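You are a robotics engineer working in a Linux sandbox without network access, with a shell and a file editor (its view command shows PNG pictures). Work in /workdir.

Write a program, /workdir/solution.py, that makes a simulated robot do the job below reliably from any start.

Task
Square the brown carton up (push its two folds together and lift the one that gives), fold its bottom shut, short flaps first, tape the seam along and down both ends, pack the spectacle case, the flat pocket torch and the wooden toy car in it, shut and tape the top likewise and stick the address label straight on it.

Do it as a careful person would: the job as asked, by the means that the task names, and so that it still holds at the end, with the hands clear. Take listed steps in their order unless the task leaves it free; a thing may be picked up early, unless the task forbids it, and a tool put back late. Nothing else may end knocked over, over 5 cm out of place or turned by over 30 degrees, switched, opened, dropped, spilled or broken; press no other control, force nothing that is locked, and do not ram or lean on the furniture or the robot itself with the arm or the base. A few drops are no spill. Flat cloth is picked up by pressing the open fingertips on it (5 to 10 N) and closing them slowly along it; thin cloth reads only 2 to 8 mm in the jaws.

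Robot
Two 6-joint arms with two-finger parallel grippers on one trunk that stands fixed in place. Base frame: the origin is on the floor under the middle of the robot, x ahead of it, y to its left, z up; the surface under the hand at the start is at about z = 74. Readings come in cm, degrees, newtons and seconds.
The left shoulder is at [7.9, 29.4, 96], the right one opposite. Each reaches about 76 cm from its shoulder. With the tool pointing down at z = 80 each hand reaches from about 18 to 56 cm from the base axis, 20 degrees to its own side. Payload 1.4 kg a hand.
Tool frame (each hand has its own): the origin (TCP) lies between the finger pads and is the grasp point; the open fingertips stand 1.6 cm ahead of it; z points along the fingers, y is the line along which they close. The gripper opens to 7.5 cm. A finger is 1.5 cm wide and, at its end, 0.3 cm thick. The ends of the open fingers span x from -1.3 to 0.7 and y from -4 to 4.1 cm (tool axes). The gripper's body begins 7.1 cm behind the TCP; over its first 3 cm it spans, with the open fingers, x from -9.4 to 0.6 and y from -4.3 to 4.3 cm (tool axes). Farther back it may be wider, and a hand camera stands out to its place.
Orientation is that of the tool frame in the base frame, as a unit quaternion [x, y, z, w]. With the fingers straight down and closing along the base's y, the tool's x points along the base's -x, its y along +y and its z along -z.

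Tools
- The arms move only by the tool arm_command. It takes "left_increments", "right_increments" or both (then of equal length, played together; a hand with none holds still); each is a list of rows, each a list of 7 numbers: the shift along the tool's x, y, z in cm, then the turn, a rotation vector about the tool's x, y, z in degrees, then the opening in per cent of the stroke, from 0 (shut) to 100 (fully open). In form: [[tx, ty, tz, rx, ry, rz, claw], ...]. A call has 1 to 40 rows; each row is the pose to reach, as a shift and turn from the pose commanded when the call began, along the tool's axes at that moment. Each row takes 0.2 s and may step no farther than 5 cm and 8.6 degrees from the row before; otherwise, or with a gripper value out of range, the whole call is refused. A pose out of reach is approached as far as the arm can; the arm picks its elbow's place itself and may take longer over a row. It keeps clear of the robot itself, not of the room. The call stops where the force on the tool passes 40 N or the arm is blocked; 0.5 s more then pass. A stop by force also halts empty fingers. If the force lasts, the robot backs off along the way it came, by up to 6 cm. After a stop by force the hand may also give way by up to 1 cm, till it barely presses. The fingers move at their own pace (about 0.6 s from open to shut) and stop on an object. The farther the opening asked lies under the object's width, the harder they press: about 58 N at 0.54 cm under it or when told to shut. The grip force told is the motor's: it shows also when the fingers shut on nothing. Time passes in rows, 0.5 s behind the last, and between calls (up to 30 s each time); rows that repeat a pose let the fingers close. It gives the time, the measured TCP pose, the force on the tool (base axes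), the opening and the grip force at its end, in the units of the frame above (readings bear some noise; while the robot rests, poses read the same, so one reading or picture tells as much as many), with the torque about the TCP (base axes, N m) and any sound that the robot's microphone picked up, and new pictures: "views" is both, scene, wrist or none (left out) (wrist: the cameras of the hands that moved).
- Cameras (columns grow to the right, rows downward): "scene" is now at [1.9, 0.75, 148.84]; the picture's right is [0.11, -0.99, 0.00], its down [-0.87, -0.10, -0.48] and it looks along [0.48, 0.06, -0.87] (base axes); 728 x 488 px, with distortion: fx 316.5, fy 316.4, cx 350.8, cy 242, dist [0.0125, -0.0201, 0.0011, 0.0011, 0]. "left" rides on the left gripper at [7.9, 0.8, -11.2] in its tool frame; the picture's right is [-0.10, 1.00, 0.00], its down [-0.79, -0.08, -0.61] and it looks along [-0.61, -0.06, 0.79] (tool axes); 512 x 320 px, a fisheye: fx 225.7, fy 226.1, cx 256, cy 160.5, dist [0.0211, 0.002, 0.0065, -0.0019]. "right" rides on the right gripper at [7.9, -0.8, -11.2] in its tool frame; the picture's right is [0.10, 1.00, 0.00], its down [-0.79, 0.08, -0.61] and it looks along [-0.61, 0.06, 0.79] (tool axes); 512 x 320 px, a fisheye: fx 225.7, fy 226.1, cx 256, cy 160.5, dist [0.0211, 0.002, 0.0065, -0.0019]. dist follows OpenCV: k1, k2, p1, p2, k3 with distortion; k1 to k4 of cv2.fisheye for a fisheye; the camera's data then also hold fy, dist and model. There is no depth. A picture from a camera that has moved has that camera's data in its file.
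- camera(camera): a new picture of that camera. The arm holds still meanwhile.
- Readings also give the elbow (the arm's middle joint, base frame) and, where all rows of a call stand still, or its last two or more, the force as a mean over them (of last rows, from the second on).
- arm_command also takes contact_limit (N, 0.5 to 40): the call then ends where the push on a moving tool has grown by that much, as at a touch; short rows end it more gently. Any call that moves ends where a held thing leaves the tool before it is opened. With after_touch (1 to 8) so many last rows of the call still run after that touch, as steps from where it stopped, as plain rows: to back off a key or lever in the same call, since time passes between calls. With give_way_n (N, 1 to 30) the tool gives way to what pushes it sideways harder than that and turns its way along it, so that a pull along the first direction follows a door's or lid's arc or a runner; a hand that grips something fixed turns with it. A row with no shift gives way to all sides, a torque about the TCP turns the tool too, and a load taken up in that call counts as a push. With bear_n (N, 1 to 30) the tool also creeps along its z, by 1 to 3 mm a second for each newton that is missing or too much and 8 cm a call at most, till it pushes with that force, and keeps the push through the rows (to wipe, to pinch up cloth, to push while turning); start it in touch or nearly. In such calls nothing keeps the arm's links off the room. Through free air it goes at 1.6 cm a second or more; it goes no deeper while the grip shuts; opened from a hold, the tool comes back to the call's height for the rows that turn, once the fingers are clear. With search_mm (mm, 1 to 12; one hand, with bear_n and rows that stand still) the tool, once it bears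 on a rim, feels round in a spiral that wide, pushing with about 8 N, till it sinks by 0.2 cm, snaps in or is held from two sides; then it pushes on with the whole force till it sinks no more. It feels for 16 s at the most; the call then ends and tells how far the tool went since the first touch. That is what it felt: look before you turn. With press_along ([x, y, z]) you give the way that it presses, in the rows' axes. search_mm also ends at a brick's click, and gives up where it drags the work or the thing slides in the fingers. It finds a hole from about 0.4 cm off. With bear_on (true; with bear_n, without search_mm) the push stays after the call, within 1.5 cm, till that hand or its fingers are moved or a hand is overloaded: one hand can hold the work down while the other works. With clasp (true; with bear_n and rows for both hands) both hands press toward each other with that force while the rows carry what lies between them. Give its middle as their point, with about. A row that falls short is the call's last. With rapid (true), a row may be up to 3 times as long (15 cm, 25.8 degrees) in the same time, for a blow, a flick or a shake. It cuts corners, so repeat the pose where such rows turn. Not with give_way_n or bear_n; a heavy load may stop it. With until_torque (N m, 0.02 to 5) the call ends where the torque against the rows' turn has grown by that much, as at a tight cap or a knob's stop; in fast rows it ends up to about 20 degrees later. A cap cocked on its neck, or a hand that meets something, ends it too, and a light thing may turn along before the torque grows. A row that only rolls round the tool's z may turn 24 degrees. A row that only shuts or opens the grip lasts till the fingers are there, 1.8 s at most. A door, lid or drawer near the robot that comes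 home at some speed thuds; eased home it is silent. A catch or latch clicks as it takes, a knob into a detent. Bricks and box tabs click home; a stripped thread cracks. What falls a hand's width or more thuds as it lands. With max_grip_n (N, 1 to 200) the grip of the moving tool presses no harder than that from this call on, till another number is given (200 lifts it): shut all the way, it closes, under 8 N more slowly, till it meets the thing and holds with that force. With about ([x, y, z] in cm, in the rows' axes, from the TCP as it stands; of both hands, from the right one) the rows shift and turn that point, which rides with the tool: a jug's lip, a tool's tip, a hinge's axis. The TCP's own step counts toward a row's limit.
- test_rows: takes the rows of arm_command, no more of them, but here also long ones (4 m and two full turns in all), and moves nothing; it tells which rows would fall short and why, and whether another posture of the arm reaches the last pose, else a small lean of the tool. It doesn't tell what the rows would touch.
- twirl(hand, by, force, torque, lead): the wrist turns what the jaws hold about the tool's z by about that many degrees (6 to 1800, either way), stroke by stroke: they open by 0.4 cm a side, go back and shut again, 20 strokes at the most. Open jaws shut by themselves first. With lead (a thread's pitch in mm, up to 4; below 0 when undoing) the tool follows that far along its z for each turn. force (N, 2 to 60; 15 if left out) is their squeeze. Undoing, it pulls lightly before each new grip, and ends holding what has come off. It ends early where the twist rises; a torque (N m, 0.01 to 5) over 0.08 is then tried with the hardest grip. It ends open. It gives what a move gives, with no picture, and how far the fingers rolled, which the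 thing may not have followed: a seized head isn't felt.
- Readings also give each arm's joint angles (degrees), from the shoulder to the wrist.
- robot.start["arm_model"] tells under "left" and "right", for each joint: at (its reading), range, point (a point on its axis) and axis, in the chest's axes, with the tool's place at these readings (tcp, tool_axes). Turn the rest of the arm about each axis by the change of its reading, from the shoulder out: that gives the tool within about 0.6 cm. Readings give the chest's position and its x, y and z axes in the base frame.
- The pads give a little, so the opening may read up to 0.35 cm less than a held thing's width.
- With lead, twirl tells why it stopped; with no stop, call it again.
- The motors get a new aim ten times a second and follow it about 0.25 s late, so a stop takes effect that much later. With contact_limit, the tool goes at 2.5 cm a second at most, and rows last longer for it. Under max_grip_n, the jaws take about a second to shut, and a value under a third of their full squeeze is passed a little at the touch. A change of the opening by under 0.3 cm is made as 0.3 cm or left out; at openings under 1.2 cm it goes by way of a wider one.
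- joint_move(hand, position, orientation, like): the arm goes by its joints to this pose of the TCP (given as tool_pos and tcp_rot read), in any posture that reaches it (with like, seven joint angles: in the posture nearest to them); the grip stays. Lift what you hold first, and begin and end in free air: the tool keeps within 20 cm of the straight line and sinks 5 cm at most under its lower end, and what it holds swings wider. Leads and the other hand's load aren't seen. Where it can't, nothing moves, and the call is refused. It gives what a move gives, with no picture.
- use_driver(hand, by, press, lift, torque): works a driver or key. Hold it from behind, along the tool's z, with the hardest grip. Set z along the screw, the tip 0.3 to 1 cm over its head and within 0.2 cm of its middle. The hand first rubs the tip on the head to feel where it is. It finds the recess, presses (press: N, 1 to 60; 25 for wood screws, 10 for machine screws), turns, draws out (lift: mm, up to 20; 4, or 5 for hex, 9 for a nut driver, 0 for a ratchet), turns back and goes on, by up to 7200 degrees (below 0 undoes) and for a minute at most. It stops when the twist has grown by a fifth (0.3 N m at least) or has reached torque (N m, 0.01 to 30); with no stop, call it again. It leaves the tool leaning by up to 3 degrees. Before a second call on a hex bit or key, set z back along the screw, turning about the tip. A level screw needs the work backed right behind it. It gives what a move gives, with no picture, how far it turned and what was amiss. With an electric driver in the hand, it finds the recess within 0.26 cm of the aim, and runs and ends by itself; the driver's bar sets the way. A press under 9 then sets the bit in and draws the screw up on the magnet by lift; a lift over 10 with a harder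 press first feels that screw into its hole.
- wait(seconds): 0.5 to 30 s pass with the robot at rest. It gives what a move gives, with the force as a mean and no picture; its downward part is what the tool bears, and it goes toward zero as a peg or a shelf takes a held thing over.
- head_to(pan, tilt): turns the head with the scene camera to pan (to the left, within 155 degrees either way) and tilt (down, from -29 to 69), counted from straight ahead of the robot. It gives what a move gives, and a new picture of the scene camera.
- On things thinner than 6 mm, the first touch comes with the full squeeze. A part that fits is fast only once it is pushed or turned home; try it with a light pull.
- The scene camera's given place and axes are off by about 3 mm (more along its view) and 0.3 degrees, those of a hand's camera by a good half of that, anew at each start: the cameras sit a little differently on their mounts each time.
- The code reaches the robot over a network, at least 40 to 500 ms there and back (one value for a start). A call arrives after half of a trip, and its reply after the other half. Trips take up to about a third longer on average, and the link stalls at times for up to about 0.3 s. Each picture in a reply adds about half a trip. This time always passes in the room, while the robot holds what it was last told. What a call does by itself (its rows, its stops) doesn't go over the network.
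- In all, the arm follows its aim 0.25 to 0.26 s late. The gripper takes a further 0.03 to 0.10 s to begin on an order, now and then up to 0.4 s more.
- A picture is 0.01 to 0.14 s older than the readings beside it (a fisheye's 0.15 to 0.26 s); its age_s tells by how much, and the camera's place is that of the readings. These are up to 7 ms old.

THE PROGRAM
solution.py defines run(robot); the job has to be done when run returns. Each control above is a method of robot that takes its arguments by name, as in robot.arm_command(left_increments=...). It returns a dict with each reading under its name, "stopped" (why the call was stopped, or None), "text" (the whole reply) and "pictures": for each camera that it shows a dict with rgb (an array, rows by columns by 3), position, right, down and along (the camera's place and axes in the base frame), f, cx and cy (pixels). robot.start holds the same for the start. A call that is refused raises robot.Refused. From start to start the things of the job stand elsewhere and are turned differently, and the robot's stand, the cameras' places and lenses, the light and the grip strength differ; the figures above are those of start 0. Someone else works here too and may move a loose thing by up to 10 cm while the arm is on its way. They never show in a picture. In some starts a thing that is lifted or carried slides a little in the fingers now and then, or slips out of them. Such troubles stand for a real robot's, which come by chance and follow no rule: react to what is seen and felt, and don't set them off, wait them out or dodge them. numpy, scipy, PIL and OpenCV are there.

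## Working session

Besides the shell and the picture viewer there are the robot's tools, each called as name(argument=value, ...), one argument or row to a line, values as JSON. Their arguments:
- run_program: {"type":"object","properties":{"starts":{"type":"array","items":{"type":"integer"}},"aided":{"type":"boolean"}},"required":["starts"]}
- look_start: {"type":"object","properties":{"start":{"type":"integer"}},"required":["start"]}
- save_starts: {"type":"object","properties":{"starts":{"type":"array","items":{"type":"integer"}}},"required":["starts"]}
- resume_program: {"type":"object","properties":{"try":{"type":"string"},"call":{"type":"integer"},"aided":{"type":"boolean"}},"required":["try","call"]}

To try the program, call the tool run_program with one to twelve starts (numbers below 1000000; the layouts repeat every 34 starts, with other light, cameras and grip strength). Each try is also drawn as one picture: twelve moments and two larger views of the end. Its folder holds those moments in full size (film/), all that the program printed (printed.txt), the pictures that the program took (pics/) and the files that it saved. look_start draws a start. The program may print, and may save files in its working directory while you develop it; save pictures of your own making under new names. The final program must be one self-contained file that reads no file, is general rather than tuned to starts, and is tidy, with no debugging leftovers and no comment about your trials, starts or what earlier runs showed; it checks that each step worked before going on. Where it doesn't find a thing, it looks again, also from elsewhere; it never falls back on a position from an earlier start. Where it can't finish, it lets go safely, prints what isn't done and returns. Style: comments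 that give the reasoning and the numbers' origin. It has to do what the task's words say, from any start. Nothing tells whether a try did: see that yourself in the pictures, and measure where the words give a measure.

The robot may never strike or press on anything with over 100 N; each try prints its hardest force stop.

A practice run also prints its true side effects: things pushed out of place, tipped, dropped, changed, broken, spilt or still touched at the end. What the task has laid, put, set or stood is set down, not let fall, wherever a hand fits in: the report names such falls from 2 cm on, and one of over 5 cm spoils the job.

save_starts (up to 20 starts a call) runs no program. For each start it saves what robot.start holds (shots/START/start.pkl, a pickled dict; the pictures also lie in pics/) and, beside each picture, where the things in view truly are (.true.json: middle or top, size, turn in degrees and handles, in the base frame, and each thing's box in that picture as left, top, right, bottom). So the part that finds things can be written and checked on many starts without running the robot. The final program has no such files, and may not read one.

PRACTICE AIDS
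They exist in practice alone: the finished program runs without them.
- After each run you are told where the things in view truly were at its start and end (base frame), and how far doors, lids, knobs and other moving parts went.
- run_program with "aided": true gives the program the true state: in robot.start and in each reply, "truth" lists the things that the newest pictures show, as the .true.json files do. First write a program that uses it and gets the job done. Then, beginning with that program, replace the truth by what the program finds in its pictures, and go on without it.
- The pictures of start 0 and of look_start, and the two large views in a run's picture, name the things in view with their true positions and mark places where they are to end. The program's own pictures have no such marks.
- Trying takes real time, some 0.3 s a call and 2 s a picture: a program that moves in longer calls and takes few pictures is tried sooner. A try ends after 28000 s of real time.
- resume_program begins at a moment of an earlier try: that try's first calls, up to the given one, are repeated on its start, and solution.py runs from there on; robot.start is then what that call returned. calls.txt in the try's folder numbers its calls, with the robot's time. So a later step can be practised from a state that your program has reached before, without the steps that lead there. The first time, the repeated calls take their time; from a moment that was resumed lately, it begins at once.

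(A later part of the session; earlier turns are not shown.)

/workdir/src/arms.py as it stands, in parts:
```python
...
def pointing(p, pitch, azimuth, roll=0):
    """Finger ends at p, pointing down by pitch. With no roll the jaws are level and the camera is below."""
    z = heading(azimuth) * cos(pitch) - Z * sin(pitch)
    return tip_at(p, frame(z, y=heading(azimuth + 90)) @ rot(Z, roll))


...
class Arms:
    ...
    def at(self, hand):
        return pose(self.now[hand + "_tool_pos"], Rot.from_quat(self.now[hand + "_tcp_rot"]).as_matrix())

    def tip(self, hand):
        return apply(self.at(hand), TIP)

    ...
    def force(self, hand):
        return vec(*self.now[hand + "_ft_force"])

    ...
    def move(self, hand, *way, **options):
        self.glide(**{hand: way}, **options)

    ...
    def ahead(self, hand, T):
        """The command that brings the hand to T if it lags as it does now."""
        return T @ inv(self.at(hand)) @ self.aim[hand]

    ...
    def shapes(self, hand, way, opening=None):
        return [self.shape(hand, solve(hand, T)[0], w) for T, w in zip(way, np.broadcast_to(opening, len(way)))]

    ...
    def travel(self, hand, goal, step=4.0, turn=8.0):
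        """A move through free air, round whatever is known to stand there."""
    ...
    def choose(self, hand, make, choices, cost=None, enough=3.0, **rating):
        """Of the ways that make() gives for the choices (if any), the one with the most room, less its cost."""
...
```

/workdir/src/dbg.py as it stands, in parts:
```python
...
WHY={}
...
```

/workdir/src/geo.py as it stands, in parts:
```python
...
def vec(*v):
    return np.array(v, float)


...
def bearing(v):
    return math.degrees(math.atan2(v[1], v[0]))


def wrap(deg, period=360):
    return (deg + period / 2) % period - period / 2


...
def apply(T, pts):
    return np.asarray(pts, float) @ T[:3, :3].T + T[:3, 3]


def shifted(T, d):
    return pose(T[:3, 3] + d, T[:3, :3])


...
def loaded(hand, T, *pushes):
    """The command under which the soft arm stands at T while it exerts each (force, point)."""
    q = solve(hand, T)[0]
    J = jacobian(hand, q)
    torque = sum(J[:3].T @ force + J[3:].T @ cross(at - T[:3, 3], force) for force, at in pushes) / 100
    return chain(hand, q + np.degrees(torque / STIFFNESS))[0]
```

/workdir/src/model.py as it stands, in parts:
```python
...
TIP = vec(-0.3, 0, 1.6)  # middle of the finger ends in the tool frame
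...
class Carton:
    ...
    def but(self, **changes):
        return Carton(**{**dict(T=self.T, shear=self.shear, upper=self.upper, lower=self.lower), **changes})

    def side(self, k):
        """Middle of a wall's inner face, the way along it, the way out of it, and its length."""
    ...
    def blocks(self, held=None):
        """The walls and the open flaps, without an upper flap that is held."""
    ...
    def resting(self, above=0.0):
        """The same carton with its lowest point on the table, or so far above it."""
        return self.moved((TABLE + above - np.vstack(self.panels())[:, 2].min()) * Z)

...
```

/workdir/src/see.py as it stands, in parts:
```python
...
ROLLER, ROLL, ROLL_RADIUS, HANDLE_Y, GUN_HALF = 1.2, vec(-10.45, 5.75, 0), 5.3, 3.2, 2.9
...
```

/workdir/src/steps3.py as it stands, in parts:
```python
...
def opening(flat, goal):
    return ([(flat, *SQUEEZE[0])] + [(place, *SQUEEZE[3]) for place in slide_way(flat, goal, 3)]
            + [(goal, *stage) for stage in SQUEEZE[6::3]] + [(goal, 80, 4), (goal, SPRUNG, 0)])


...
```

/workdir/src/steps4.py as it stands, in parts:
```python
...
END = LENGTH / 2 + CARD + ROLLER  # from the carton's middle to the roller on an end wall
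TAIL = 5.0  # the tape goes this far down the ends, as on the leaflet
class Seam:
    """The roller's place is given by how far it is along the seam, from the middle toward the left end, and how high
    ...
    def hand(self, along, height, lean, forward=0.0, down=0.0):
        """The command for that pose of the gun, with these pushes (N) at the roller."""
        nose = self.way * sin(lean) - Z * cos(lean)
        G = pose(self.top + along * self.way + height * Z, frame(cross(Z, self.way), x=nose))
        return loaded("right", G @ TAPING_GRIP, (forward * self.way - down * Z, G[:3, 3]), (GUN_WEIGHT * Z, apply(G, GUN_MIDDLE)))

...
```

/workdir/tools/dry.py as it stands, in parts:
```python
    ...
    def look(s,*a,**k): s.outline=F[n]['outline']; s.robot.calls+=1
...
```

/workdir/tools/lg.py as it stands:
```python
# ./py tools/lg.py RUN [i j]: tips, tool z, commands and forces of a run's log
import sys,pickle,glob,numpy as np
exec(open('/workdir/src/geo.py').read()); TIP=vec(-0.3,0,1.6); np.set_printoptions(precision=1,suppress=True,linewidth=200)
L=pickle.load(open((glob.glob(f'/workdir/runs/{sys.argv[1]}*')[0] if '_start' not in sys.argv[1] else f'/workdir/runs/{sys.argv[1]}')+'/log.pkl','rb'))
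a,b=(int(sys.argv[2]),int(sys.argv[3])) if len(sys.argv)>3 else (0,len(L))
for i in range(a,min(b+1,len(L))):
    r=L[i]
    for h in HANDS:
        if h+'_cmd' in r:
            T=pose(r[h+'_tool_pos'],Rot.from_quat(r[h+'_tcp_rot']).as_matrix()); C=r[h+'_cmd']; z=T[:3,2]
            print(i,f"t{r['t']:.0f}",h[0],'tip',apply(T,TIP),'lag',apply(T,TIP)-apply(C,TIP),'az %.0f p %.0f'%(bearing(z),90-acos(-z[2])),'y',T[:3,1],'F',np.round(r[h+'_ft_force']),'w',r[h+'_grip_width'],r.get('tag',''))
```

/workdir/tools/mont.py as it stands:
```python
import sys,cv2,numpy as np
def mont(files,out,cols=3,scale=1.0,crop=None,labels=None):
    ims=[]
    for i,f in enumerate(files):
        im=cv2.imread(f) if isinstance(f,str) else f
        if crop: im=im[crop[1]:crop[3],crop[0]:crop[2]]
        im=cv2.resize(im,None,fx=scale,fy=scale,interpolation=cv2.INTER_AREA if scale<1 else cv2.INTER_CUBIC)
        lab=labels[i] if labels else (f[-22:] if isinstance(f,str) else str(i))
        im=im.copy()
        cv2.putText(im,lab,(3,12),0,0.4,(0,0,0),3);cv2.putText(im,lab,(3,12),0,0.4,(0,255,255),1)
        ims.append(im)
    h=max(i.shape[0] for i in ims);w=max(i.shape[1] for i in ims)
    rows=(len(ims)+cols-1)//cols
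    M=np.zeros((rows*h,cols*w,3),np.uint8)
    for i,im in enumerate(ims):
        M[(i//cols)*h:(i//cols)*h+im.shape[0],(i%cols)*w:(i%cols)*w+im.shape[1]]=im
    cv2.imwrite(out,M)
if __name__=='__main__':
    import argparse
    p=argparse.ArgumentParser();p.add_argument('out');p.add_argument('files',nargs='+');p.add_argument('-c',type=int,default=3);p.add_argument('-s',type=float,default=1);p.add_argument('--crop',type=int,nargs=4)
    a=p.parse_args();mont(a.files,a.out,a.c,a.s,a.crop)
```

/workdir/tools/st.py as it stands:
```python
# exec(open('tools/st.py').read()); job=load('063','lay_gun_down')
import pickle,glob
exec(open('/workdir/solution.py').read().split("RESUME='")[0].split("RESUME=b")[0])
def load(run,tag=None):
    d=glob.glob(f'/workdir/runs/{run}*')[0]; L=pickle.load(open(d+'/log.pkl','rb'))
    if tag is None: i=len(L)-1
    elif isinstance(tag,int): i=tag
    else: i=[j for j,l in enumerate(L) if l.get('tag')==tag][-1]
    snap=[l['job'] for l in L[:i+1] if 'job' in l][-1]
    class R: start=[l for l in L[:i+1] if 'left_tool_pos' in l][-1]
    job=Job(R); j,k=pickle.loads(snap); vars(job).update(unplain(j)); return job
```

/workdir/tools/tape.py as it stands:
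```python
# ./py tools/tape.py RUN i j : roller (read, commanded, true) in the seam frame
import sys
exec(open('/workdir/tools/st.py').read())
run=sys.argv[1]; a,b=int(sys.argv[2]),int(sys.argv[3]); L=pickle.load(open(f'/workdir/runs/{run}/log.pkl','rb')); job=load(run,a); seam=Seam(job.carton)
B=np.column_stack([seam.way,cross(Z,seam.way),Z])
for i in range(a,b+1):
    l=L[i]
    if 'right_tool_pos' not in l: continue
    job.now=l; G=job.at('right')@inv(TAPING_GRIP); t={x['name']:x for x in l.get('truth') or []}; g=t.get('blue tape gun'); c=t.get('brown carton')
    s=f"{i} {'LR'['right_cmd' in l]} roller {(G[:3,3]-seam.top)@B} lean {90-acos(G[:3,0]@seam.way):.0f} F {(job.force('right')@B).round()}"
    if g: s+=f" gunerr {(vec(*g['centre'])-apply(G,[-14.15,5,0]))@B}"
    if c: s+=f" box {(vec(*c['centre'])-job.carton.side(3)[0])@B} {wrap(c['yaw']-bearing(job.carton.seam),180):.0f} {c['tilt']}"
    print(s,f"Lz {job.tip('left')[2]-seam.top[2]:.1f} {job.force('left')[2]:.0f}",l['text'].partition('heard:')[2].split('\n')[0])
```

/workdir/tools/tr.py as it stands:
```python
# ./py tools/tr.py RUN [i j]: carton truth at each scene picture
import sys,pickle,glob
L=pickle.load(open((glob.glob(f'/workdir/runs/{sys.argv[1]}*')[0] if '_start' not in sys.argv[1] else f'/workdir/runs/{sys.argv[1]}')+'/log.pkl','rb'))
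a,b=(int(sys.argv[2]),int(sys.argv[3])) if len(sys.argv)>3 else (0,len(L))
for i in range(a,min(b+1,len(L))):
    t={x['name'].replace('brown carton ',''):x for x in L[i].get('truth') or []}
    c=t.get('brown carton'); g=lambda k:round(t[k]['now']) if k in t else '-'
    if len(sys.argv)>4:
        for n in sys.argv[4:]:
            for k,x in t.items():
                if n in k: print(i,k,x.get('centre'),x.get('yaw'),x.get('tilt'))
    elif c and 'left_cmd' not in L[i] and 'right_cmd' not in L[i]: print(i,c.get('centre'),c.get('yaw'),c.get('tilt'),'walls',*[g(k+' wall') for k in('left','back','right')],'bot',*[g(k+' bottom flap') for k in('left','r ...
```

```bash
cd /workdir && cat src/steps2.py && grep -n "ROLLER\|TAPING_GRIP\|GUN_" src/see.py src/geo.py | head -20 && grep -n "def loaded" -A22 src/geo.py
```

```text
# ---------------------------------------------------------------- loose things
HOVER = 4.5  # the finger ends then pass 2 cm over the tallest of the goods


def good_grip(end, lean, along=0.0, side=0.0):
    """The hand across a thing's width, leaning toward one end, with the finger ends 1.1 cm over the table."""
    R = rot(X, side) @ frame(vec(end * sin(lean), 0, -cos(lean)), x=-end * X)
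    return pose([-end * along, 0, 1.1 + 1.6 * cos(lean) + 0.6 * sin(abs(lean)) + 2 * sin(abs(side))], R)


def gun_grip(lean, along, flip, side=0.0):
    """The hand on the gun's handle, leaning toward the roller. With flip -1 the camera is on the roller's side."""
    return pose([along, HANDLE_Y, -0.3 + sin(abs(side))], rot(X, side) @ frame(vec(sin(lean), 0, -cos(lean)), y=flip * Y))


# Only with this grip, near the roll and with the camera forward, does the wrist reach all along the seam.
TAPING_GRIP = gun_grip(20, -19.5, -1)


def come_down(T):
    return [shifted(T, HOVER * Z), T]


def take(job, name, plan, widths, force):
    """Picks a thing up and gives the hand and its grip, which plan(place) chooses.

    The hand's own camera has the last word, as the thing may have been moved and the hand is not quite where it reads.
    """
    fresh = False
    for _ in range(6):
        place = job.places[name]
        hand, grip = plan(place)
        job.opening[hand] = OPEN
        job.travel(hand, come_down(place @ grip)[0])
        if not job.find(name, job.look(hand)) and not fresh:
            job.search(name)
            fresh = True
            continue
        fresh = False
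        if differ(job.places[name] @ grip, place @ grip, 2.5, 15):
            continue
        over, goal = come_down(job.places[name] @ grip)
        job.settle({hand: over}, turn=True)
        job.move(hand, job.ahead(hand, goal), step=1.2)
        job.settle({hand: goal}, 0.4)
        job.jaws(hand, 0, max_grip_n=force)
        if widths[0] < job.width(hand) < widths[1]:
            job.remove(name)
            job.load[hand] = filled(KINDS[name].blocks(inv(grip) @ pose(0 * Z)))
            return hand, grip
        let_go(job, hand)
    raise Failed("cannot get hold of the " + name)


def let_go(job, hand, opening=OPEN, rise=HOVER + 1):
    job.jaws(hand, opening, max_grip_n=200)
    job.load[hand] = job.load[hand][:0]
    job.move(hand, shifted(job.aim[hand], rise * Z))


def set_down(job, name, hand, grip, place):
    over, goal = come_down(place @ grip)
    job.travel(hand, over, step=3, turn=6)
    job.move(hand, shifted(goal, 1.2 * Z), step=1.5)
    job.move(hand, shifted(job.ahead(hand, goal), -0.1 * Z), step=0.6, hold=1)
    let_go(job, hand)
    job.put(name, place)
    job.park(hand)


def again_if_lost(step):
    """Repeats a step with a loose thing if that slipped out of the fingers, once it is found again."""
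    def repeated(job, name, *args):
        for left in range(3, -1, -1):
            try:
                return step(job, name, *args)
            except Stopped as stop:
                holding = [hand for hand in HANDS if len(job.load[hand])]
                if not left or holding and "left the tool" not in str(stop):
                    raise
                for hand in holding:
                    let_go(job, hand, rise=2)
                job.search(name)
    return repeated


def good_grips(job, name, place, hand, upright=False):
    """The grips with which a hand can take a good there, the best first, each with its score."""
    found = []
    choices = [(0, 6), [0], [0]] if upright else [(0, 15, 30, 42, 50), np.linspace(0, GOODS[name][1][0] / 2 - 2, 3), (0, -12, 12)]
    for end, lean, along, side in itertools.product((1, -1), *choices):
        grip, cost = good_grip(end, lean, along, side), 0.015 * lean + 0.3 * along + 0.08 * abs(side)
        score = min(2.0, job.rate(hand, come_down(place @ grip), OPEN, [name], floor=-3)) - cost
        if score > -4:
            found.append(Plan(score, hand, grip))
    return sorted(found, key=lambda plan: -plan.score)


def take_good(job, name, plan):
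    width = GOODS[name][1][1]
    # The car's body is 1.7 cm narrower than its wheels.
    hand, grip = take(job, name, plan, (width - 2.3, width + 0.7), 35)
    job.move(hand, shifted(job.aim[hand], HOVER * Z), step=1.5)
    return hand, grip


def out_of_the_way(job, name, place):
    """How far a thing at this place is from the room that the work needs."""
    spheres = filled(KINDS[name].blocks(place))
    free = room(spheres, [bench_room(job)])
    return min(free, apart(spheres, job.reserved) - 1) if len(job.reserved) and free > -9 else free


def lies_clear(job, name, place):
    """The gun's handle may jut out over the table's edge, for the gun rests on its roll."""
    blocks = KINDS[name].blocks(place)
    return job.inside_edge(corners(blocks[0])) > 1.5 and room(filled(blocks), job.others(name)) > 2


def moving_plan(job, name, wanted):
    """The hand, the grip and the nearest free spot that is wanted(place) for one of the goods."""
    start, best = job.places[name], Plan(-99.0, None, None)
    spots = [lying(*spot) for spot in itertools.product(range(22, 62, 3), range(-9, 52, 3), range(0, 360, 30))]
    suits = lru_cache(None)(lambda i: lies_clear(job, name, spots[i]) and wanted(spots[i]))
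    for score, hand, grip in sorted((plan for hand in HANDS for plan in good_grips(job, name, start, hand)[:6]),
                                    key=lambda plan: -plan.score):
        if score > best.score + 0.5:
            plan = job.choose(hand, lambda i: solve(hand, spots[i] @ grip)[1] > 3 and suits(i) and come_down(spots[i] @ grip),
                              [range(len(spots))], cost=lambda i: 0.015 * math.dist(spots[i][:2, 3], start[:2, 3]),
                              enough=2.0, opening=OPEN, skip=[name], mates=job.shapes(other(hand), [PARKED[other(hand)]] * 2))
            if min(score, plan.score) > best.score:
                best = Plan(min(score, plan.score), (hand, grip), spots[plan.choice[0]])
    return best


@again_if_lost
def move_good(job, name, wanted):
    plans = []

    def plan(place):
        plans.append(feasible(moving_plan(job, name, wanted), "move the " + name, -4))
        job.park(other(plans[-1].choice[0]))
        return plans[-1].choice

    set_down(job, name, *take_good(job, name, plan), plans[-1].way)


def gun_at(x, y, yaw):
    """The lying gun whose handle is gripped at (x, y)."""
    return lying(x, y, yaw) @ pose([19.5, -HANDLE_Y, GUN_HALF])


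def take_gun(job, plan):
    def noted(place):
        job.gun_spot = place
        return "right", plan(place)

    grip = take(job, "tape gun", noted, (1.6, 3.0), 200)[1]
    if job.gun_home is None:
        job.gun_home = job.gun_spot
    job.move("right", shifted(job.aim["right"], (HOVER + 1) * Z), step=1.5)
    return grip


@again_if_lost
def move_gun(job, name, goals):
    """Lays the gun at the first of the goals that the hand reaches well, with a grip that suits both places.

    Where the handle lies across the arm's reach, the hand has to lean sideways; the jaws then turn the gun with them.
    """
    plans = []

    def plan(place):
        def way(i, lean, along, flip, first, last):
            return come_down(place @ gun_grip(lean, along, flip, first)) + come_down(goals[i] @ gun_grip(lean, along, flip, last))

        def cost(i, lean, along, flip, first, last):
            return 0.1 * i + 0.01 * abs(lean - 20) - 0.15 * (along + 21) + 0.06 * (abs(first) + abs(last))

        choices = [range(len(goals)), range(-10, 51, 10), (-21, -24, -26), (1, -1), (0, -9, 9, -18, 18), (0, -8, 8)]
        plans.append(feasible(job.choose("right", way, choices, cost, enough=1.5, opening=OPEN, skip=[name]), "move the tape gun", -2.5))
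        return gun_grip(*plans[-1].choice[1:5])

    take_gun(job, plan)
    i, lean, along, flip, _, last = plans[-1].choice
    set_down(job, name, "right", gun_grip(lean, along, flip, last), goals[i])


def gun_ready(job):
    """The spot nearest to the gun, out of the way, where it can be taken with the taping grip."""
    start = (job.places["tape gun"] @ TAPING_GRIP)[:2, 3]

    def way(*place):
        gun = gun_at(*place)
        good = solve("right", gun @ TAPING_GRIP)[1] > 4 and lies_clear(job, "tape gun", gun)
        good = good and out_of_the_way(job, "tape gun", gun) > 1.5
        return good and come_down(gun @ TAPING_GRIP) + come_down(gun @ gun_grip(30, -21, 1))

    return job.choose("right", way, [range(20, 50, 2), range(-78, -44, 2), range(-20, 91, 10)], enough=2.0, opening=OPEN,
                      cost=lambda x, y, yaw: 0.02 * math.dist((x, y), start) + 0.005 * abs(yaw), skip=["tape gun"])


def ready_gun(job):
    """Moves the gun out of the way and within reach of the taping grip, unless it lies so."""
    gun = job.places["tape gun"]
    if out_of_the_way(job, "tape gun", gun) < 0 or job.rate("right", come_down(gun @ TAPING_GRIP), OPEN, ["tape gun"]) < 0.6:
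        spot = gun_at(*feasible(gun_ready(job), "lay the tape gun ready").choice)
        move_gun(job, "tape gun", [spot])


def make_room(job):
    """Moves aside the loose things that are in the way. Tells whether there were any."""
    names = [name for name in [*GOODS, "tape gun"] if name in job.places and out_of_the_way(job, name, job.places[name]) < 0]
    for name in sorted(names, key=lambda n: -job.places[n][1, 3]):
        if name in GOODS:
            move_good(job, name, lambda place: out_of_the_way(job, name, place) > 2.5)
        else:
            ready_gun(job)
    return bool(names)


def return_gun(job):
    """Lays the gun back where it was, or as near to that as the hand reaches."""
    home, middle = job.gun_home, apply(job.gun_home, GUN_MIDDLE)
    nearer = unit((BASE["right"] - middle) * vec(1, 1, 0))
    for tries, leeway in enumerate((2, 3.2, 3.6, 4.2)):
        job.search("tape gun")
        if not differ(job.places["tape gun"] @ pose(GUN_MIDDLE), home @ pose(GUN_MIDDLE), leeway, 5.5 * leeway):
            return
        if tries < 3:
            move_gun(job, "tape gun", [shifted(turned(home, Z, turn, middle), by * nearer)
                                       for by in (0, 1.2, 2.4) for turn in (0, -8, -16)])
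    raise Failed("the tape gun is not back in its place")
src/see.py:160:ROLLER, ROLL, ROLL_RADIUS, HANDLE_Y, GUN_HALF = 1.2, vec(-10.45, 5.75, 0), 5.3, 3.2, 2.9
src/see.py:161:GUN_WEIGHT, GUN_MIDDLE = 4.5, vec(-13, 4.5, 0)
src/see.py:175:    from_roll = pose(GUN_HALF * Z - ROLL)
228:def loaded(hand, T, *pushes):
229-    """The command under which the soft arm stands at T while it exerts each (force, point)."""
230-    q = solve(hand, T)[0]
231-    J = jacobian(hand, q)
232-    torque = sum(J[:3].T @ force + J[3:].T @ cross(at - T[:3, 3], force) for force, at in pushes) / 100
233-    return chain(hand, q + np.degrees(torque / STIFFNESS))[0]
```

```bash
cd /workdir && ls runs | tail -8 && grep -v "^ *$" runs/072_start3/printed.txt | cut -c1-190 | tail -22
```

```text
072_start0
072_start1
072_start17
072_start20
072_start22
072_start3
072_start8
072_start9
   seen [ 45.5 -23.2  87. ] -57 90 moved [-0.9 -0. ] err [ 0.1  0.3 -0.2] 0 true shear [89.3] tilt 90
   seen [ 45.5 -23.2  87. ] -56 90 moved [-0.5 -0.2] err [ 0.   0.3 -0. ] 1 true shear [89.4] tilt 90
== finish_long_flap #129 t303 cpu14
== shut_end #129 t303 cpu14
   seen [ 45.5 -23.2  87. ] -56 90 moved [ 0. -0.] err [ 0.   0.2 -0. ] 1 true shear [89.4] tilt 90
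   seen [ 46.2 -22.7  87. ] -61 90 moved [0.7 0.5] err [ 0.1  1.  -0. ] -2 true shear [89.8] tilt 90
== press_long_flaps #144 t323 cpu15
#163 t369 r [ 34.7  -2.1 106.5] e [ 0.2 -1.1 -0.1] 3 F [ 0. -2. -2.] w 2.18  right hand out of reach, approached as far as the arm can: row 12 (row 12: the arm would meet the other arm; shor
#164 t370 r [ 34.7  -2.1 106.5] e [ 0.6 -1.9  0.9] 2 F [ 0. -4. -2.] w 2.18  right hand out of reach, approached as far as the arm can: row 1 (row 1: the arm would meet the other arm; short 
== draw_tape #176 t390 cpu15
   seen [ 33.3 -12.4  87. ] -66 90 moved [-12.9  10.3] err [-0.2  0.  -0. ] 1 true shear [] tilt 90
   seen [ 33.2 -12.2  87. ] -67 90 moved [-0.   0.2] err [-0.2  0.3 -0. ] 0 true shear [90.7] tilt 90
   seen [ 33.5 -11.8  87. ] -71 90 moved [0.3 0.6] err [0.1 0.6 0.1] -1 true shear [90.6] tilt 86
   seen [ 34.1 -12.1  87. ] -69 90 moved [0.8 0.3] err [-0.4  0.3 -0. ] 1 true shear [90.4] tilt 90
   seen [ 34.1 -12.1  87. ] -69 90 moved [ 0. -0.] err [-0.3  0.3 -0. ] 1 true shear [90.4] tilt 90
   seen [ 35.2 -12.1  87. ] -75 90 moved [ 1.1 -0.1] err [ 0.1  0.3 -0.2] 1 true shear [89.9] tilt 88
   seen [ 35.7 -12.4  87. ] -76 90 moved [ 1.6 -0.4] err [-0.2  0.4 -0. ] -1 true shear [89.5] tilt 90
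   seen [ 35.7 -12.5  87. ] -76 90 moved [ 0. -0.] err [-0.1  0.4 -0. ] -1 true shear [89.5] tilt 90
   seen [ 35.6 -12.3  87. ] -76 90 moved [-0.1  0.2] err [ 0.2  0.2 -0.2] -1 true shear [89.6] tilt 88
== press_long_flaps #217 t459 cpu18
  plan -4.5 hold the carton for the tape (6, 20, -125, -90) l q3=108@0=-4.1
FAILED Failed('found no way to hold the carton for the tape') ['tape_seam:2049', 'draw_tape:1985', 'pin_plan:1972']
```

```bash
cd /workdir && ./py tools/tape.py 072_start3 140 166; ./py tools/lg.py 072_start3 158 161 | cut -c1-200; ls runs/072_start3/film | head -20
```

```text
140 L roller [-42.1   7.  -12.1] lean -15 F [-1.  1. -5.] gunerr [-0.8  0.6 -0.2] box [-0.2  0.3  0. ] -1 90 Lz 7.6 -1 
141 L roller [-42.1   7.  -12.1] lean -15 F [ 0.  0. -4.] gunerr [-0.9  0.7 -0.2] box [-0.2 -0.8  0. ] -3 90 Lz -0.7 17 
142 L roller [-42.1   7.  -12.1] lean -15 F [-0. -1. -5.] gunerr [-0.9  0.7 -0.2] box [-0.1 -0.1  0. ] -3 90 Lz -0.5 15 
145 L roller [-16.4   1.3  -3.2] lean 16 F [-1. -2. -5.] gunerr [0.4 0.6 0.3] box [-0.1 -0.1  0. ] -3 90 Lz -0.5 16 
146 R roller [-17.3   0.5  -5.5] lean 8 F [-2. -1. -3.] gunerr [0.4 0.7 0.3] box [-0.1 -0.1  0. ] -3 90 Lz -0.5 15 
147 R roller [-13.6  -0.1  -5.4] lean 6 F [-7. -1. -3.] gunerr [0.2 0.7 0.3] box [-0.1 -0.2  0. ] -3 90 Lz -0.5 15 
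148 R roller [-13.6   0.   -5.4] lean 8 F [-1.  1. -5.] gunerr [0.2 0.7 0.4] box [-0.1 -0.2  0. ] -3 90 Lz -0.5 14 
149 R roller [-13.5   0.1  -1.9] lean 8 F [-0.  1. -6.] gunerr [0.2 0.7 0.3] box [-0.1 -0.2  0.2] -3 90 Lz -0.5 14 
150 R roller [-13.6   0.1  -1.5] lean 8 F [-0.  1. -6.] gunerr [0.2 0.7 0.4] box [-0.1 -0.2  0. ] -3 90 Lz -0.5 15 
151 R roller [-13.6   0.1  -1. ] lean 8 F [-1.  1. -6.] gunerr [0.2 0.7 0.4] box [-0.1 -0.2  0. ] -3 90 Lz -0.5 15 
152 R roller [-13.4   0.1  -0.5] lean 8 F [-5.  0. -2.] gunerr [0.2 0.7 0.4] box [-0.1 -0.2  0. ] -3 90 Lz -0.5 15 
153 R roller [-12.7   0.1   0.1] lean 9 F [-0.  2. -4.] gunerr [0.2 0.7 0.4] box [-0.1 -0.2  0. ] -3 90 Lz -0.5 14 
154 R roller [-10.4   0.4   0.6] lean 13 F [ 1.  1. -4.] gunerr [0.3 0.6 0.4] box [-0.1 -0.2  0. ] -3 90 Lz -0.5 15 
155 R roller [-4.7 -1.   0.4] lean -4 F [-2. -1.  3.] gunerr [0.5 0.5 0.5] box [-0.1 -0.3  0. ] -3 90 Lz -0.4 14 
156 R roller [ 0.6 -1.   0.5] lean -10 F [-2.  0.  3.] gunerr [0.6 0.4 0.5] box [-0.1 -0.3  0. ] -3 90 Lz -0.4 14 
157 L roller [ 0.6 -1.   0.5] lean -10 F [-1. -1.  2.] gunerr [0.6 0.4 0.5] box [-0.1 -0.3  0. ] -3 90 Lz 4.6 0 
158 L roller [ 0.6 -0.9  0.5] lean -10 F [-1. -0.  3.] gunerr [0.7 0.4 0.5] box [-0.  -0.4  0. ] -3 90 Lz 4.1 -0 
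159 L roller [ 1.  -0.3  0.1] lean -10 F [-1.  0.  0.] gunerr [0.7 0.5 0.5] box [-0.6  1.6  0. ] 2 90 Lz -5.0 0 
160 R roller [ 2.5 -0.2 -0.1] lean -24 F [-2. -1.  0.] gunerr [0.7 0.5 0.4] box [-0.3  1.6  0. ] 2 90 Lz -5.0 2 
161 R roller [ 4.3 -0.  -0.4] lean -39 F [-1.  1.  1.] gunerr [0.7 0.6 0.1] box [2.2 2.7 0. ] -6 90 Lz -5.1 1 
162 R roller [ 5.8 -0.5 -0.3] lean -53 F [-1.  1.  2.] gunerr [ 0.6  0.8 -0.1] box [3.1 2.7 0.5] -8 90 Lz -5.1 1 
163 R roller [10.4 -1.2 -0.6] lean -51 F [-2.  1. -2.] gunerr [ 0.6  0.6 -0.3] box [11.6  3.4  1.8] -30 90 Lz -5.2 2 
164 R roller [10.4 -1.2 -0.6] lean -51 F [-3.  2. -2.] gunerr [ 0.6  0.6 -0.3] box [11.6  3.4  1.8] -30 90 Lz -5.2 0 
165 R roller [ 8.2 -0.6 -0.7] lean -55 F [-2.  2.  0.] gunerr [ 0.7  0.8 -0.2] box [10.7  3.8  1.2] -29 90 Lz -5.2 -0 
166 R roller [ 6.3 -0.2 -0.7] lean -55 F [ 2. -1. -2.] gunerr [ 0.8  0.7 -0.3] box [9.5 3.6 0.2] -28 90 Lz -5.2 1 
158 t354 l tip [ 48.7 -14.5  96.6] lag [0.4 0.2 0.1] az -94 p 20 y [ 0.7  0.2 -0.6] F [-2.  4. -0.] w 0.0 
159 t357 l tip [ 47.8 -13.2  87.5] lag [ 0.2 -0.   0.4] az -94 p 28 y [ 0.7  0.3 -0.7] F [-2.  2.  0.] w 0.0 
160 t360 r tip [ 44.  -15.6 111.2] lag [-0.  -0.6 -0.3] az 20 p 19 y [-0.4  0.8 -0.4] F [ 2. -1.  0.] w 2.18 
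161 t363 r tip [ 40.7 -10.1 108.9] lag [-0.1 -0.8 -0.4] az 16 p 17 y [-0.4  0.7 -0.6] F [-0. -2.  1.] w 2.18 
00_0s.png
01_43s.png
02_84s.png
03_131s.png
04_190s.png
05_269s.png
06_303s.png
07_380s.png
08_436s.png
09_448s.png
10_453s.png
11_464s.png
```

```bash
cd /workdir && cat tools/st.py && cat > /tmp/a.py <<'E'
exec(open('/workdir/tools/st.py').read())
job=load('072_start3',156)
for carton in (job.carton, job.carton.but(T=job.bench).resting()):
  seam=Seam(carton); lean=-52
  run = [(1, ROLLER, -10), (5, ROLLER, -25), (8, ROLLER, lean), (END + 1, 0, lean), (END, -TAIL, lean), (END + 5, -TAIL, lean + 20)]
  mates = job.shapes("right", [seam.hand(*stage) for stage in run])
  for off in (5.8,5.0):
    def way(along, pitch, azimuth, roll):
        return [pointing(seam.top + along * seam.way + off * carton.across, pitch, azimuth, roll)] * len(run)
    for pitch in (20,30,40,50,60):
        p=job.choose("left", way, [(-4,-2,0, 2,4, 6, 9), (pitch,), range(-125, -39, 15), (0, -45, 45, -90, 90,135,-135,180)],cost=lambda along, pitch, azimuth, roll: 0.003 * abs(roll) + 0.02 * abs(along - 3), opening=0,skip=["carton"], work=[carton.blocks()] * len(run), mates=mates)
        print(off,round(p.score,1),p.choice,WHY.get(id(p.way),'--')[1])
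E
./py /tmp/a.py
```

```text
# exec(open('tools/st.py').read()); job=load('063','lay_gun_down')
import pickle,glob
exec(open('/workdir/solution.py').read().split("RESUME='")[0].split("RESUME=b")[0])
def load(run,tag=None):
    d=glob.glob(f'/workdir/runs/{run}*')[0]; L=pickle.load(open(d+'/log.pkl','rb'))
    if tag is None: i=len(L)-1
    elif isinstance(tag,int): i=tag
    else: i=[j for j,l in enumerate(L) if l.get('tag')==tag][-1]
    snap=[l['job'] for l in L[:i+1] if 'job' in l][-1]
    class R: start=[l for l in L[:i+1] if 'left_tool_pos' in l][-1]
    job=Job(R); j,k=pickle.loads(snap); vars(job).update(unplain(j)); return job
5.8 0.9 (6, 20, -95, -45) l mate@4=1.1
5.8 0.6 (9, 30, -95, -45) l mate@4=0.8
5.8 -0.8 (9, 40, -95, -45) l mate@4=-0.5
5.8 -2.0 (9, 50, -95, 180) l q5=-124@0=-1.3
5.8 -2.6 (9, 60, -95, 180) l mate@1=-1.9
5.0 0.4 (6, 20, -95, -45) l mate@4=0.6
5.0 -0.2 (9, 30, -95, -45) l mate@4=0.1
5.0 -0.8 (9, 40, -95, -45) l mate@4=-0.6
5.0 -1.8 (9, 50, -110, 180) l mate@1=-1.1
5.0 -3.2 (9, 60, -95, 180) l mate@1=-2.6
5.8 1.3 (6, 20, -95, -45) l mate@1=1.5
5.8 0.8 (6, 30, -95, -45) l reach@0=1.0
5.8 0.5 (9, 40, -95, -45) l reach@0=0.8
5.8 -1.5 (9, 50, -110, 180) l reach@0=-0.8
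5.8 -2.8 (9, 60, -95, 180) l mate@1=-2.1
5.0 0.7 (4, 20, -95, -45) l mate@1=0.8
5.0 0.4 (6, 30, -95, -45) l mate@5=0.6
5.0 -0.2 (9, 40, -95, -45) l mate@4=0.1
5.0 -1.6 (9, 50, -110, 180) l mate@1=-1.0
5.0 -3.2 (6, 60, -50, -90) l mate@3=-2.8
```

```bash
cd /workdir && cat > src/e47.py <<'E'
def main(job):
    carton=job.carton; seam=Seam(carton); job.opening['left']=0
    c0=None
    for off,along,pitch,az,roll in ((5.0,6,30,-95,-45),(5.8,6,30,-95,-45),(5.8,6,20,-95,-45)):
        pin=pointing(seam.top + along * seam.way + off * carton.across, pitch, az, roll); print('trial',off,along,pitch)
        job.travel('left',shifted(pin,4*Z)); low=job.ahead('left',pin)
        for f in (-1,0,3,7,11,16):
            job.move('left',shifted(low,1*Z) if f<0 else loaded('left',low,(-f*Z,apply(pin,TIP))),step=1,hold=1)
            if f in(0,7,16): job.look('left')
            job.look(); c=TRUTH['brown carton']; B=np.column_stack([seam.way,carton.across,Z])
            print(f,'tip',(job.tip('left')-seam.top)@B,'F',(job.force('left')@B).round(),'box',(vec(*c['centre'])-carton.side(3)[0])@B,wrap(c['yaw']-bearing(carton.seam),180).round(),c['tilt'],[round(TRUTH[k]['now']) for k in TRUTH if 'flap' in k])
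        job.move('left',shifted(job.at('left'),5*Z))
E
./build e47 072_start3 157
```

```text
resume try 072_start3 call 157 (logidx 157)
```

resume_program(
  try="072_start3",
  call=157,
  aided=true,
)

```text
start 3: the program ran to its end; ended at 360 s after 4 calls; force stops 0; side effects: lost carton back bottom is still touched; lost gun is still touched; picture: runs/073_start3/film.png
truly, at the start (base frame, cm): brown carton middle [47.0, -17.0, 74.2], turned -90.0 degrees; spectacle case middle [41.6, 19.4, 75.7], turned -20.0 degrees; brown carton inside top [42.5, -17.0, 82.3], turned -90.0 degrees; flat pocket torch middle [54.1, 8.8, 75.5], turned -91.0 degrees; wooden toy car middle [31.1, 7.2, 75.9], turned 86.0 degrees; address label middle [66.5, 8.0, 81.5], turned -90.0 degrees; brown carton front bottom flap middle [37.9, -17.0, 74.2], turned to 0.0 degrees (shut 90.0, open 0.0); brown carton left bottom flap middle [38.3, -14.0, 74.8], turned to 0.0 degrees (shut 90.0, open 0.0); brown carton back bottom flap middle [37.9, -33.0, 75.1], turned to 0.0 degrees (shut 90.0, open 0.0); brown carton left wall middle [47.0, -14.0, 74.8], turned to 2.0 degrees (shut 90.0, open 0.0); brown carton back wall middle [47.0, -33.0, 75.1], turned to 178.0 degrees (shut 90.0, open 0.0); brown carton left top flap middle [55.7, -14.0, 74.8], turned to 0.0 degrees (shut 90.0, open 0.0); brown carton front top flap middle [56.1, -17.0, 74.2], turned to 0.0 degrees (shut 90.0, open 0.0); brown carton back top flap middle [56.1, -33.0, 75.1], turned to 0.0 degrees (shut 90.0, open 0.0)
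truly, at the end (base frame, cm): brown carton middle [38.4, -28.0, 87.1], turned -59.0 degrees; spectacle case middle [41.6, 19.4, 75.7], turned -20.0 degrees; brown carton inside top [45.4, -23.8, 91.6], turned -59.0 degrees; flat pocket torch middle [54.1, 8.8, 75.5], turned -91.0 degrees; wooden toy car middle [31.1, 7.2, 75.9], turned 86.0 degrees; address label middle [66.5, 8.0, 81.5], turned -90.0 degrees; brown carton back bottom flap middle [50.5, -20.7, 95.6], turned to 33.1 degrees (shut 90.0, open 0.0); blue tape gun middle [46.0, -24.3, 108.2], turned -57.0 degrees; brown carton left bottom flap middle [41.7, -17.7, 91.8], turned to 90.0 degrees (shut 90.0, open 0.0); brown carton back wall middle [52.4, -19.5, 87.1], turned to 90.3 degrees (shut 90.0, open 0.0); brown carton left wall middle [39.6, -14.2, 87.1], turned to 89.7 degrees (shut 90.0, open 0.0); brown carton front bottom flap middle [41.9, -25.9, 92.1], turned to 90.3 degrees (shut 90.0, open 0.0); brown carton right bottom flap middle [49.1, -29.9, 91.8], turned to 90.0 degrees (shut 90.0, open 0.0); brown carton back top flap middle [52.7, -19.3, 78.0], turned to -4.9 degrees (shut 90.0, open 0.0); brown carton left top flap middle [39.6, -14.2, 78.4], turned to -1.1 degrees (shut 90.0, open 0.0); brown carton front top flap middle [39.0, -27.7, 78.0], turned to 9.4 degrees (shut 90.0, open 0.0)
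truly, parts that move: brown carton front bottom flap turns from 90 (shut) to 0 (open) degrees: 0 at the start, -40.3 to 90.3 on the way, 90.3 at the end; brown carton left bottom flap turns from 90 (shut) to 0 (open) degrees: 0 at the start, 0 to 121.1 on the way, 90 at the end; brown carton back bottom flap turns from 90 (shut) to 0 (open) degrees: 0 at the start, -14.1 to 75.8 on the way, 33.1 at the end; brown carton left wall turns from 90 (shut) to 0 (open) degrees: 2 at the start, 2 to 132.5 on the way, 89.7 at the end; brown carton back wall turns from 90 (shut) to 0 (open) degrees: 178 at the start, 47.5 to 178 on the way, 90.3 at the end; brown carton left top flap turns from 90 (shut) to 0 (open) degrees: 0 at the start, -1.1 to 0 on the way, -1.1 at the end; brown carton front top flap turns from 90 (shut) to 0 (open) degrees: 0 at the start, -0.8 to 9.4 on the way, 9.4 at the end; brown carton back top flap turns from 90 (shut) to 0 (open) degrees: 0 at the start, -4.9 to 2.6 on the way, -4.9 at the end
```

```bash
cd /workdir && ./show 073; ./py tools/lg.py 072_start3 140 157 | grep " l " | cut -c1-170;  ./py tools/tr.py 072_start3 155 159 "back bottom" | cut -c1-200
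```

```text
## 073_start3
trial 5.0 6 30
  !! margin 1 left -1.7 [-34.  70. -76.  56. -49.  -3.] main
FAILED AttributeError("'float' object has no attribute 'round'") []
140 t317 l tip [ 41.7 -17.5 100. ] lag [ 0.  -0.1  0.1] az -56 p 35 y [0.8 0.6 0. ] F [-1.  2. -1.] w 7.49 
141 t321 l tip [ 41.3 -17.8  91.7] lag [ 2.8 -4.7  5.7] az -57 p 35 y [ 0.8  0.6 -0. ] F [-1.  0. 17.] w 7.49 
142 t323 l tip [ 41.6 -17.8  92. ] lag [ 2.7 -4.1  5.2] az -57 p 34 y [ 0.8  0.6 -0. ] F [-1. -0. 15.] w 2.97 
157 t352 l tip [ 38.8 -12.7  97. ] lag [ 0.1 -0.2  0. ] az -56 p 34 y [ 0.8  0.6 -0. ] F [ 1. -3.  0.] w 2.97 
155 back bottom flap [51.2, -20.3, 95.6] None None
156 back bottom flap [51.2, -20.2, 95.6] None None
157 back bottom flap [51.3, -20.2, 95.6] None None
158 back bottom flap [51.3, -20.2, 95.6] None None
159 back bottom flap [50.1, -20.6, 96.0] None None
```

```bash
cd /workdir && ./py tools/tr.py 072_start3 138 150 "back bottom" | cut -c1-200; ./py tools/tr.py 072_start3 139 144 "front bottom" | cut -c1-200; ./py tools/pic.py 072_start3 138 139 140 143 144 -c 3 -s 0.6; cat tools/pic.py | head -20
```

```text
138 back bottom flap [50.5, -20.4, 95.6] None None
139 back bottom flap [50.5, -20.4, 95.6] None None
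140 back bottom flap [50.5, -20.4, 95.6] None None
141 back bottom flap [51.5, -20.2, 95.4] None None
142 back bottom flap [50.8, -20.6, 95.4] None None
143 back bottom flap [50.8, -20.6, 95.4] None None
144 back bottom flap [50.8, -20.6, 95.4] None None
145 back bottom flap [50.8, -20.6, 95.4] None None
146 back bottom flap [50.8, -20.6, 95.4] None None
147 back bottom flap [50.9, -20.5, 95.4] None None
148 back bottom flap [50.9, -20.5, 95.4] None None
149 back bottom flap [50.9, -20.4, 95.4] None None
150 back bottom flap [50.9, -20.5, 95.4] None None
139 front bottom flap [40.9, -26.5, 95.3] None None
140 front bottom flap [40.9, -26.5, 95.3] None None
141 front bottom flap [43.1, -25.2, 92.2] None None
142 front bottom flap [42.5, -25.6, 92.2] None None
143 front bottom flap [42.5, -25.6, 92.2] None None
144 front bottom flap [42.5, -25.6, 92.2] None None
# ./py tools/pic.py RUN_startN i j ... [-c cols] [-s scale] [-z 1 = no crop]: pictures of these log entries -> /tmp/m.png
import sys,glob,os,cv2
sys.path.insert(0,'/workdir/tools')
from mont import mont
a=sys.argv[1:]; opt={}
for k in('-c','-s','-z'):
    if k in a: i=a.index(k); opt[k]=float(a[i+1]); del a[i:i+2]
files=[];labs=[]
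for w in a:
    if 'start' in w:
        d='/workdir/runs/'+w; run=w
        pics=sorted(glob.glob(d+'/pics/*.png'),key=lambda f:int(os.path.basename(f).split('_')[0])); pics=[p for p in pics if not os.path.basename(p).startswith('000')]
        idx=[int(l.split()[0]) for l in open(d+'/calls.txt') if l.split()[-1] in('camera','head_to')][-len(pics):]
        if os.path.exists(d+'/offset'): idx=[i-int(open(d+'/offset').read()) for i in idx]
        continue
    k=min(range(len(idx)),key=lambda k:abs(idx[k]-int(w))); im=cv2.imread(pics[k])
    if not opt.get('-z'): im=im[30:330,230:550] if 'scene' in pics[k] else im[10:310,96:416]
    files.append(im); labs.append(f'{run} #{idx[k]}')
mont(files,'/tmp/m.png',int(opt.get('-c',3)),opt.get('-s',1.6),None,labs)
```

```bash
cd /workdir && ./py tools/pic.py 072_start3 129 139 143 072_start17 274 278 -c 3 -s 1.3; ./py tools/lg.py 072_start3 137 142 | cut -c1-170;  ./py tools/tr.py 072_start3 139 142 "brown carton" | cut -c1-200
```

```text
137 t313 r tip [ 43.7 -65.3  79.3] lag [-1.  -0.  -1.1] az 21 p 72 y [ 0.3 -0.9 -0. ] F [ 1. -1. -5.] w 2.18 
138 t316 l tip [ 41.7 -17.3 100. ] lag [0.  0.1 0.1] az -57 p 35 y [ 0.8  0.6 -0. ] F [-2.  4. -1.] w 7.49 
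140 t317 l tip [ 41.7 -17.5 100. ] lag [ 0.  -0.1  0.1] az -56 p 35 y [0.8 0.6 0. ] F [-1.  2. -1.] w 7.49 
141 t321 l tip [ 41.3 -17.8  91.7] lag [ 2.8 -4.7  5.7] az -57 p 35 y [ 0.8  0.6 -0. ] F [-1.  0. 17.] w 7.49 
142 t323 l tip [ 41.6 -17.8  92. ] lag [ 2.7 -4.1  5.2] az -57 p 34 y [ 0.8  0.6 -0. ] F [-1. -0. 15.] w 2.97 
139 brown carton [38.7, -28.0, 87.1] -57.0 90
140 brown carton [38.7, -28.0, 87.1] -57.0 90
141 brown carton [39.6, -27.4, 87.1] -59.0 90
142 brown carton [39.0, -27.7, 87.1] -59.0 90
```

View /tmp/m.png

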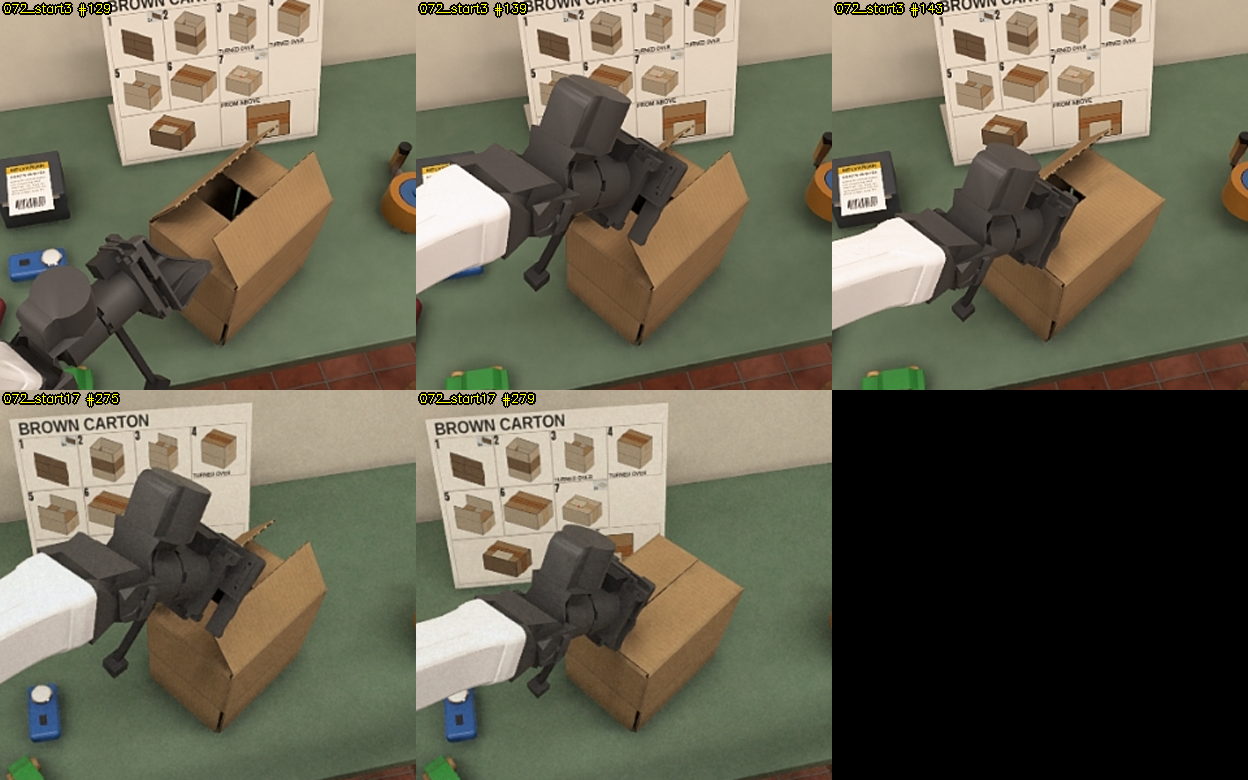

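```bash
cd /workdir && grep -v "^ *$" runs/072_start22/printed.txt | cut -c1-260 | tail -22; grep -v "^ *$" runs/072_start8/printed.txt | cut -c1-170 | tail -22
```

```text
#68 t171 r [ 35.6 -56.5  76.6] e [ 1.3 -6.5 -7.1] 17 F [  0. -11.   0.] w 0.0  left hand out of reach, approached as far as the arm can: row 1 (row 1: the arm would meet the robot's body; short by 1.0 cm and 2.0 degrees
#69 t172 l [ 33.  -18.6  77.2] e [ 1.1  6.1 -4.8] 18 F [-1. 10.  0.] w 0.0  left hand out of reach, approached as far as the arm can: row 1 (row 1: the arm would meet the robot's body; short by 0.7 cm and 2.0 degrees
#69 t172 r [ 35.6 -56.5  76.6] e [ 1.2 -6.5 -8.1] 17 F [  0. -11.  -1.] w 0.0  left hand out of reach, approached as far as the arm can: row 1 (row 1: the arm would meet the robot's body; short by 0.7 cm and 2.0 degrees
#70 t174 l [ 33.  -18.6  77.2] e [ 1.1  6.1 -5.2] 18 F [-0. 11.  0.] w 0.0  left hand out of reach, approached as far as the arm can: row 1 (row 1: the arm would meet the robot's body; short by 0.7 cm and 2.0 degrees
#70 t174 r [ 35.5 -56.5  76.7] e [ 1.2 -6.5 -8.4] 17 F [ -0. -10.  -1.] w 0.0  left hand out of reach, approached as far as the arm can: row 1 (row 1: the arm would meet the robot's body; short by 0.7 cm and 2.0 degrees
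   seen [ 38.6 -33.7  74.8] -121 3 moved [ 0.2 -4.3] err [-0.3 -0.6 -0. ] 0 true shear [2.8] tilt 0
   seen [ 39.6 -32.3  74.9] -122 -4 moved [0.6 0.8] err [-0.7 -0.7  1.1] 1 true shear [2.8] tilt 0
  plan -0.1 reach the carton's folds ((28, 50, 0, 3), (28, 0, 0, 3)) l label@7=1.0 r own@3=2.8
   seen [ 41.2 -32.5  76.7] -121 17 moved [ 0.9 -0.9] err [-0.3 -0.6 -0. ] 0 true shear [17.4] tilt 0
#165 t390 l [ 44.7 -14.9  77.2] e [ 0.6  1.  -0.3] 3 F [4. 2. 3.] w 0.0  right hand out of reach, approached as far as the arm can: row 1 (row 1: the arm would meet the robot's body; short by 0.6 cm and 3.0 degree
#165 t390 r [ 27.9 -47.   75.5] e [ 0.4 -1.2 -0.5] 5 F [-2. -3.  1.] w 0.0  right hand out of reach, approached as far as the arm can: row 1 (row 1: the arm would meet the robot's body; short by 0.6 cm and 3.0 degree
#166 t391 l [ 44.6 -14.9  77.2] e [ 2.  -0.7 -0. ] 3 F [ 5. -1.  1.] w 0.0  right hand out of reach, approached as far as the arm can: row 1 (row 1: the arm would meet the robot's body; short by 0.7 cm and 1.0 degree
#166 t391 r [ 27.9 -47.   75.5] e [ 2.4 -3.2 -0.9] 5 F [-2. -4.  1.] w 0.0  right hand out of reach, approached as far as the arm can: row 1 (row 1: the arm would meet the robot's body; short by 0.7 cm and 1.0 degree
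#167 t392 l [ 44.4 -14.7  77.1] e [ 3.2 -2.3  0.1] 4 F [-0.  4. -0.] w 0.0  right hand out of reach, approached as far as the arm can: row 1 (row 1: the arm would meet the robot's body; short by 0.7 cm and 1.0 degree
#167 t392 r [ 27.9 -47.   75.5] e [ 4.3 -5.1 -1.3] 5 F [-2. -3. -1.] w 0.0  right hand out of reach, approached as far as the arm can: row 1 (row 1: the arm would meet the robot's body; short by 0.7 cm and 1.0 degree
#168 t394 l [ 44.4 -14.7  77.1] e [ 2.7 -3.2  0.7] 2 F [2. 3. 0.] w 0.0  right hand out of reach, approached as far as the arm can: row 1 (row 1: the arm would meet the robot's body; short by 0.7 cm and 0.0 degree
#168 t394 r [ 27.9 -47.   75.5] e [ 4.3 -4.1 -1.3] 3 F [-2. -3.  1.] w 0.0  right hand out of reach, approached as far as the arm can: row 1 (row 1: the arm would meet the robot's body; short by 0.7 cm and 0.0 degree
== slide_carton #168 t394 cpu59
   seen [ 40.7 -33.7  76.8] -118 18 moved [ 2.4 -4.3] err [-0.2 -0.7 -0. ] 0 true shear [18.0] tilt 0
== square_up #170 t396 cpu59
  plan -1.8 stand the carton up (5, 7, -75, -1) l work6/ball23@3=-1.3
FAILED Failed('the left arm does not get through') ['stand_up:1672', 'grasp_flap:1605', 'arrive:1599', 'travel:638']
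== survey #3 t8 cpu1
== moved flat pocket torch #15 t37 cpu2
   seen [ 52.2 -23.   74.7] -91 2 moved [0.2 0.8] err [ 0.1  0.5 -0. ] 0 true shear [2.0] tilt 0
   seen [ 52.1 -19.2  80.4] -92 49 moved [-0.1  3.1] err [ 0.   0.4 -0. ] 0 true shear [48.5] tilt 0
== square_up #74 t151 cpu4
   seen [ 52.1 -19.4  80.2] -92 47 moved [-0.1 -0.3] err [-0.   0.4 -0. ] 0 true shear [45.8] tilt 0
   seen [ 52.3 -17.   79.4] -91 39 moved [0.2 2.5] err [ 0.1  0.4 -0. ] 0 true shear [39.2] tilt 0
   seen [ 52.3 -17.   79.5] -91 40 moved [-0.  0.] err [ 0.1  0.4 -0. ] 0 true shear [39.2] tilt 0
   seen [ 52.2 -17.   79.2] -91 38 moved [-0.1 -0.1] err [ 0.   0.4 -0. ] 0 true shear [37.4] tilt 0
   seen [ 52.2 -17.   79.3] -92 38 moved [ 0. -0.] err [ 0.1  0.4 -0. ] -1 true shear [37.4] tilt 0
== stand_up #94 t194 cpu6
   seen [ 51.1 -12.   87. ] -56 3 moved [5.  3.6] err [ 0.4  0.7 -0. ] 0 true shear [6.1] tilt 90
   carton not seen
   carton not seen
FAILED Failed('lost sight of the carton') ['set_square:1718', 'steer:1706', 'see_again:1576']
```

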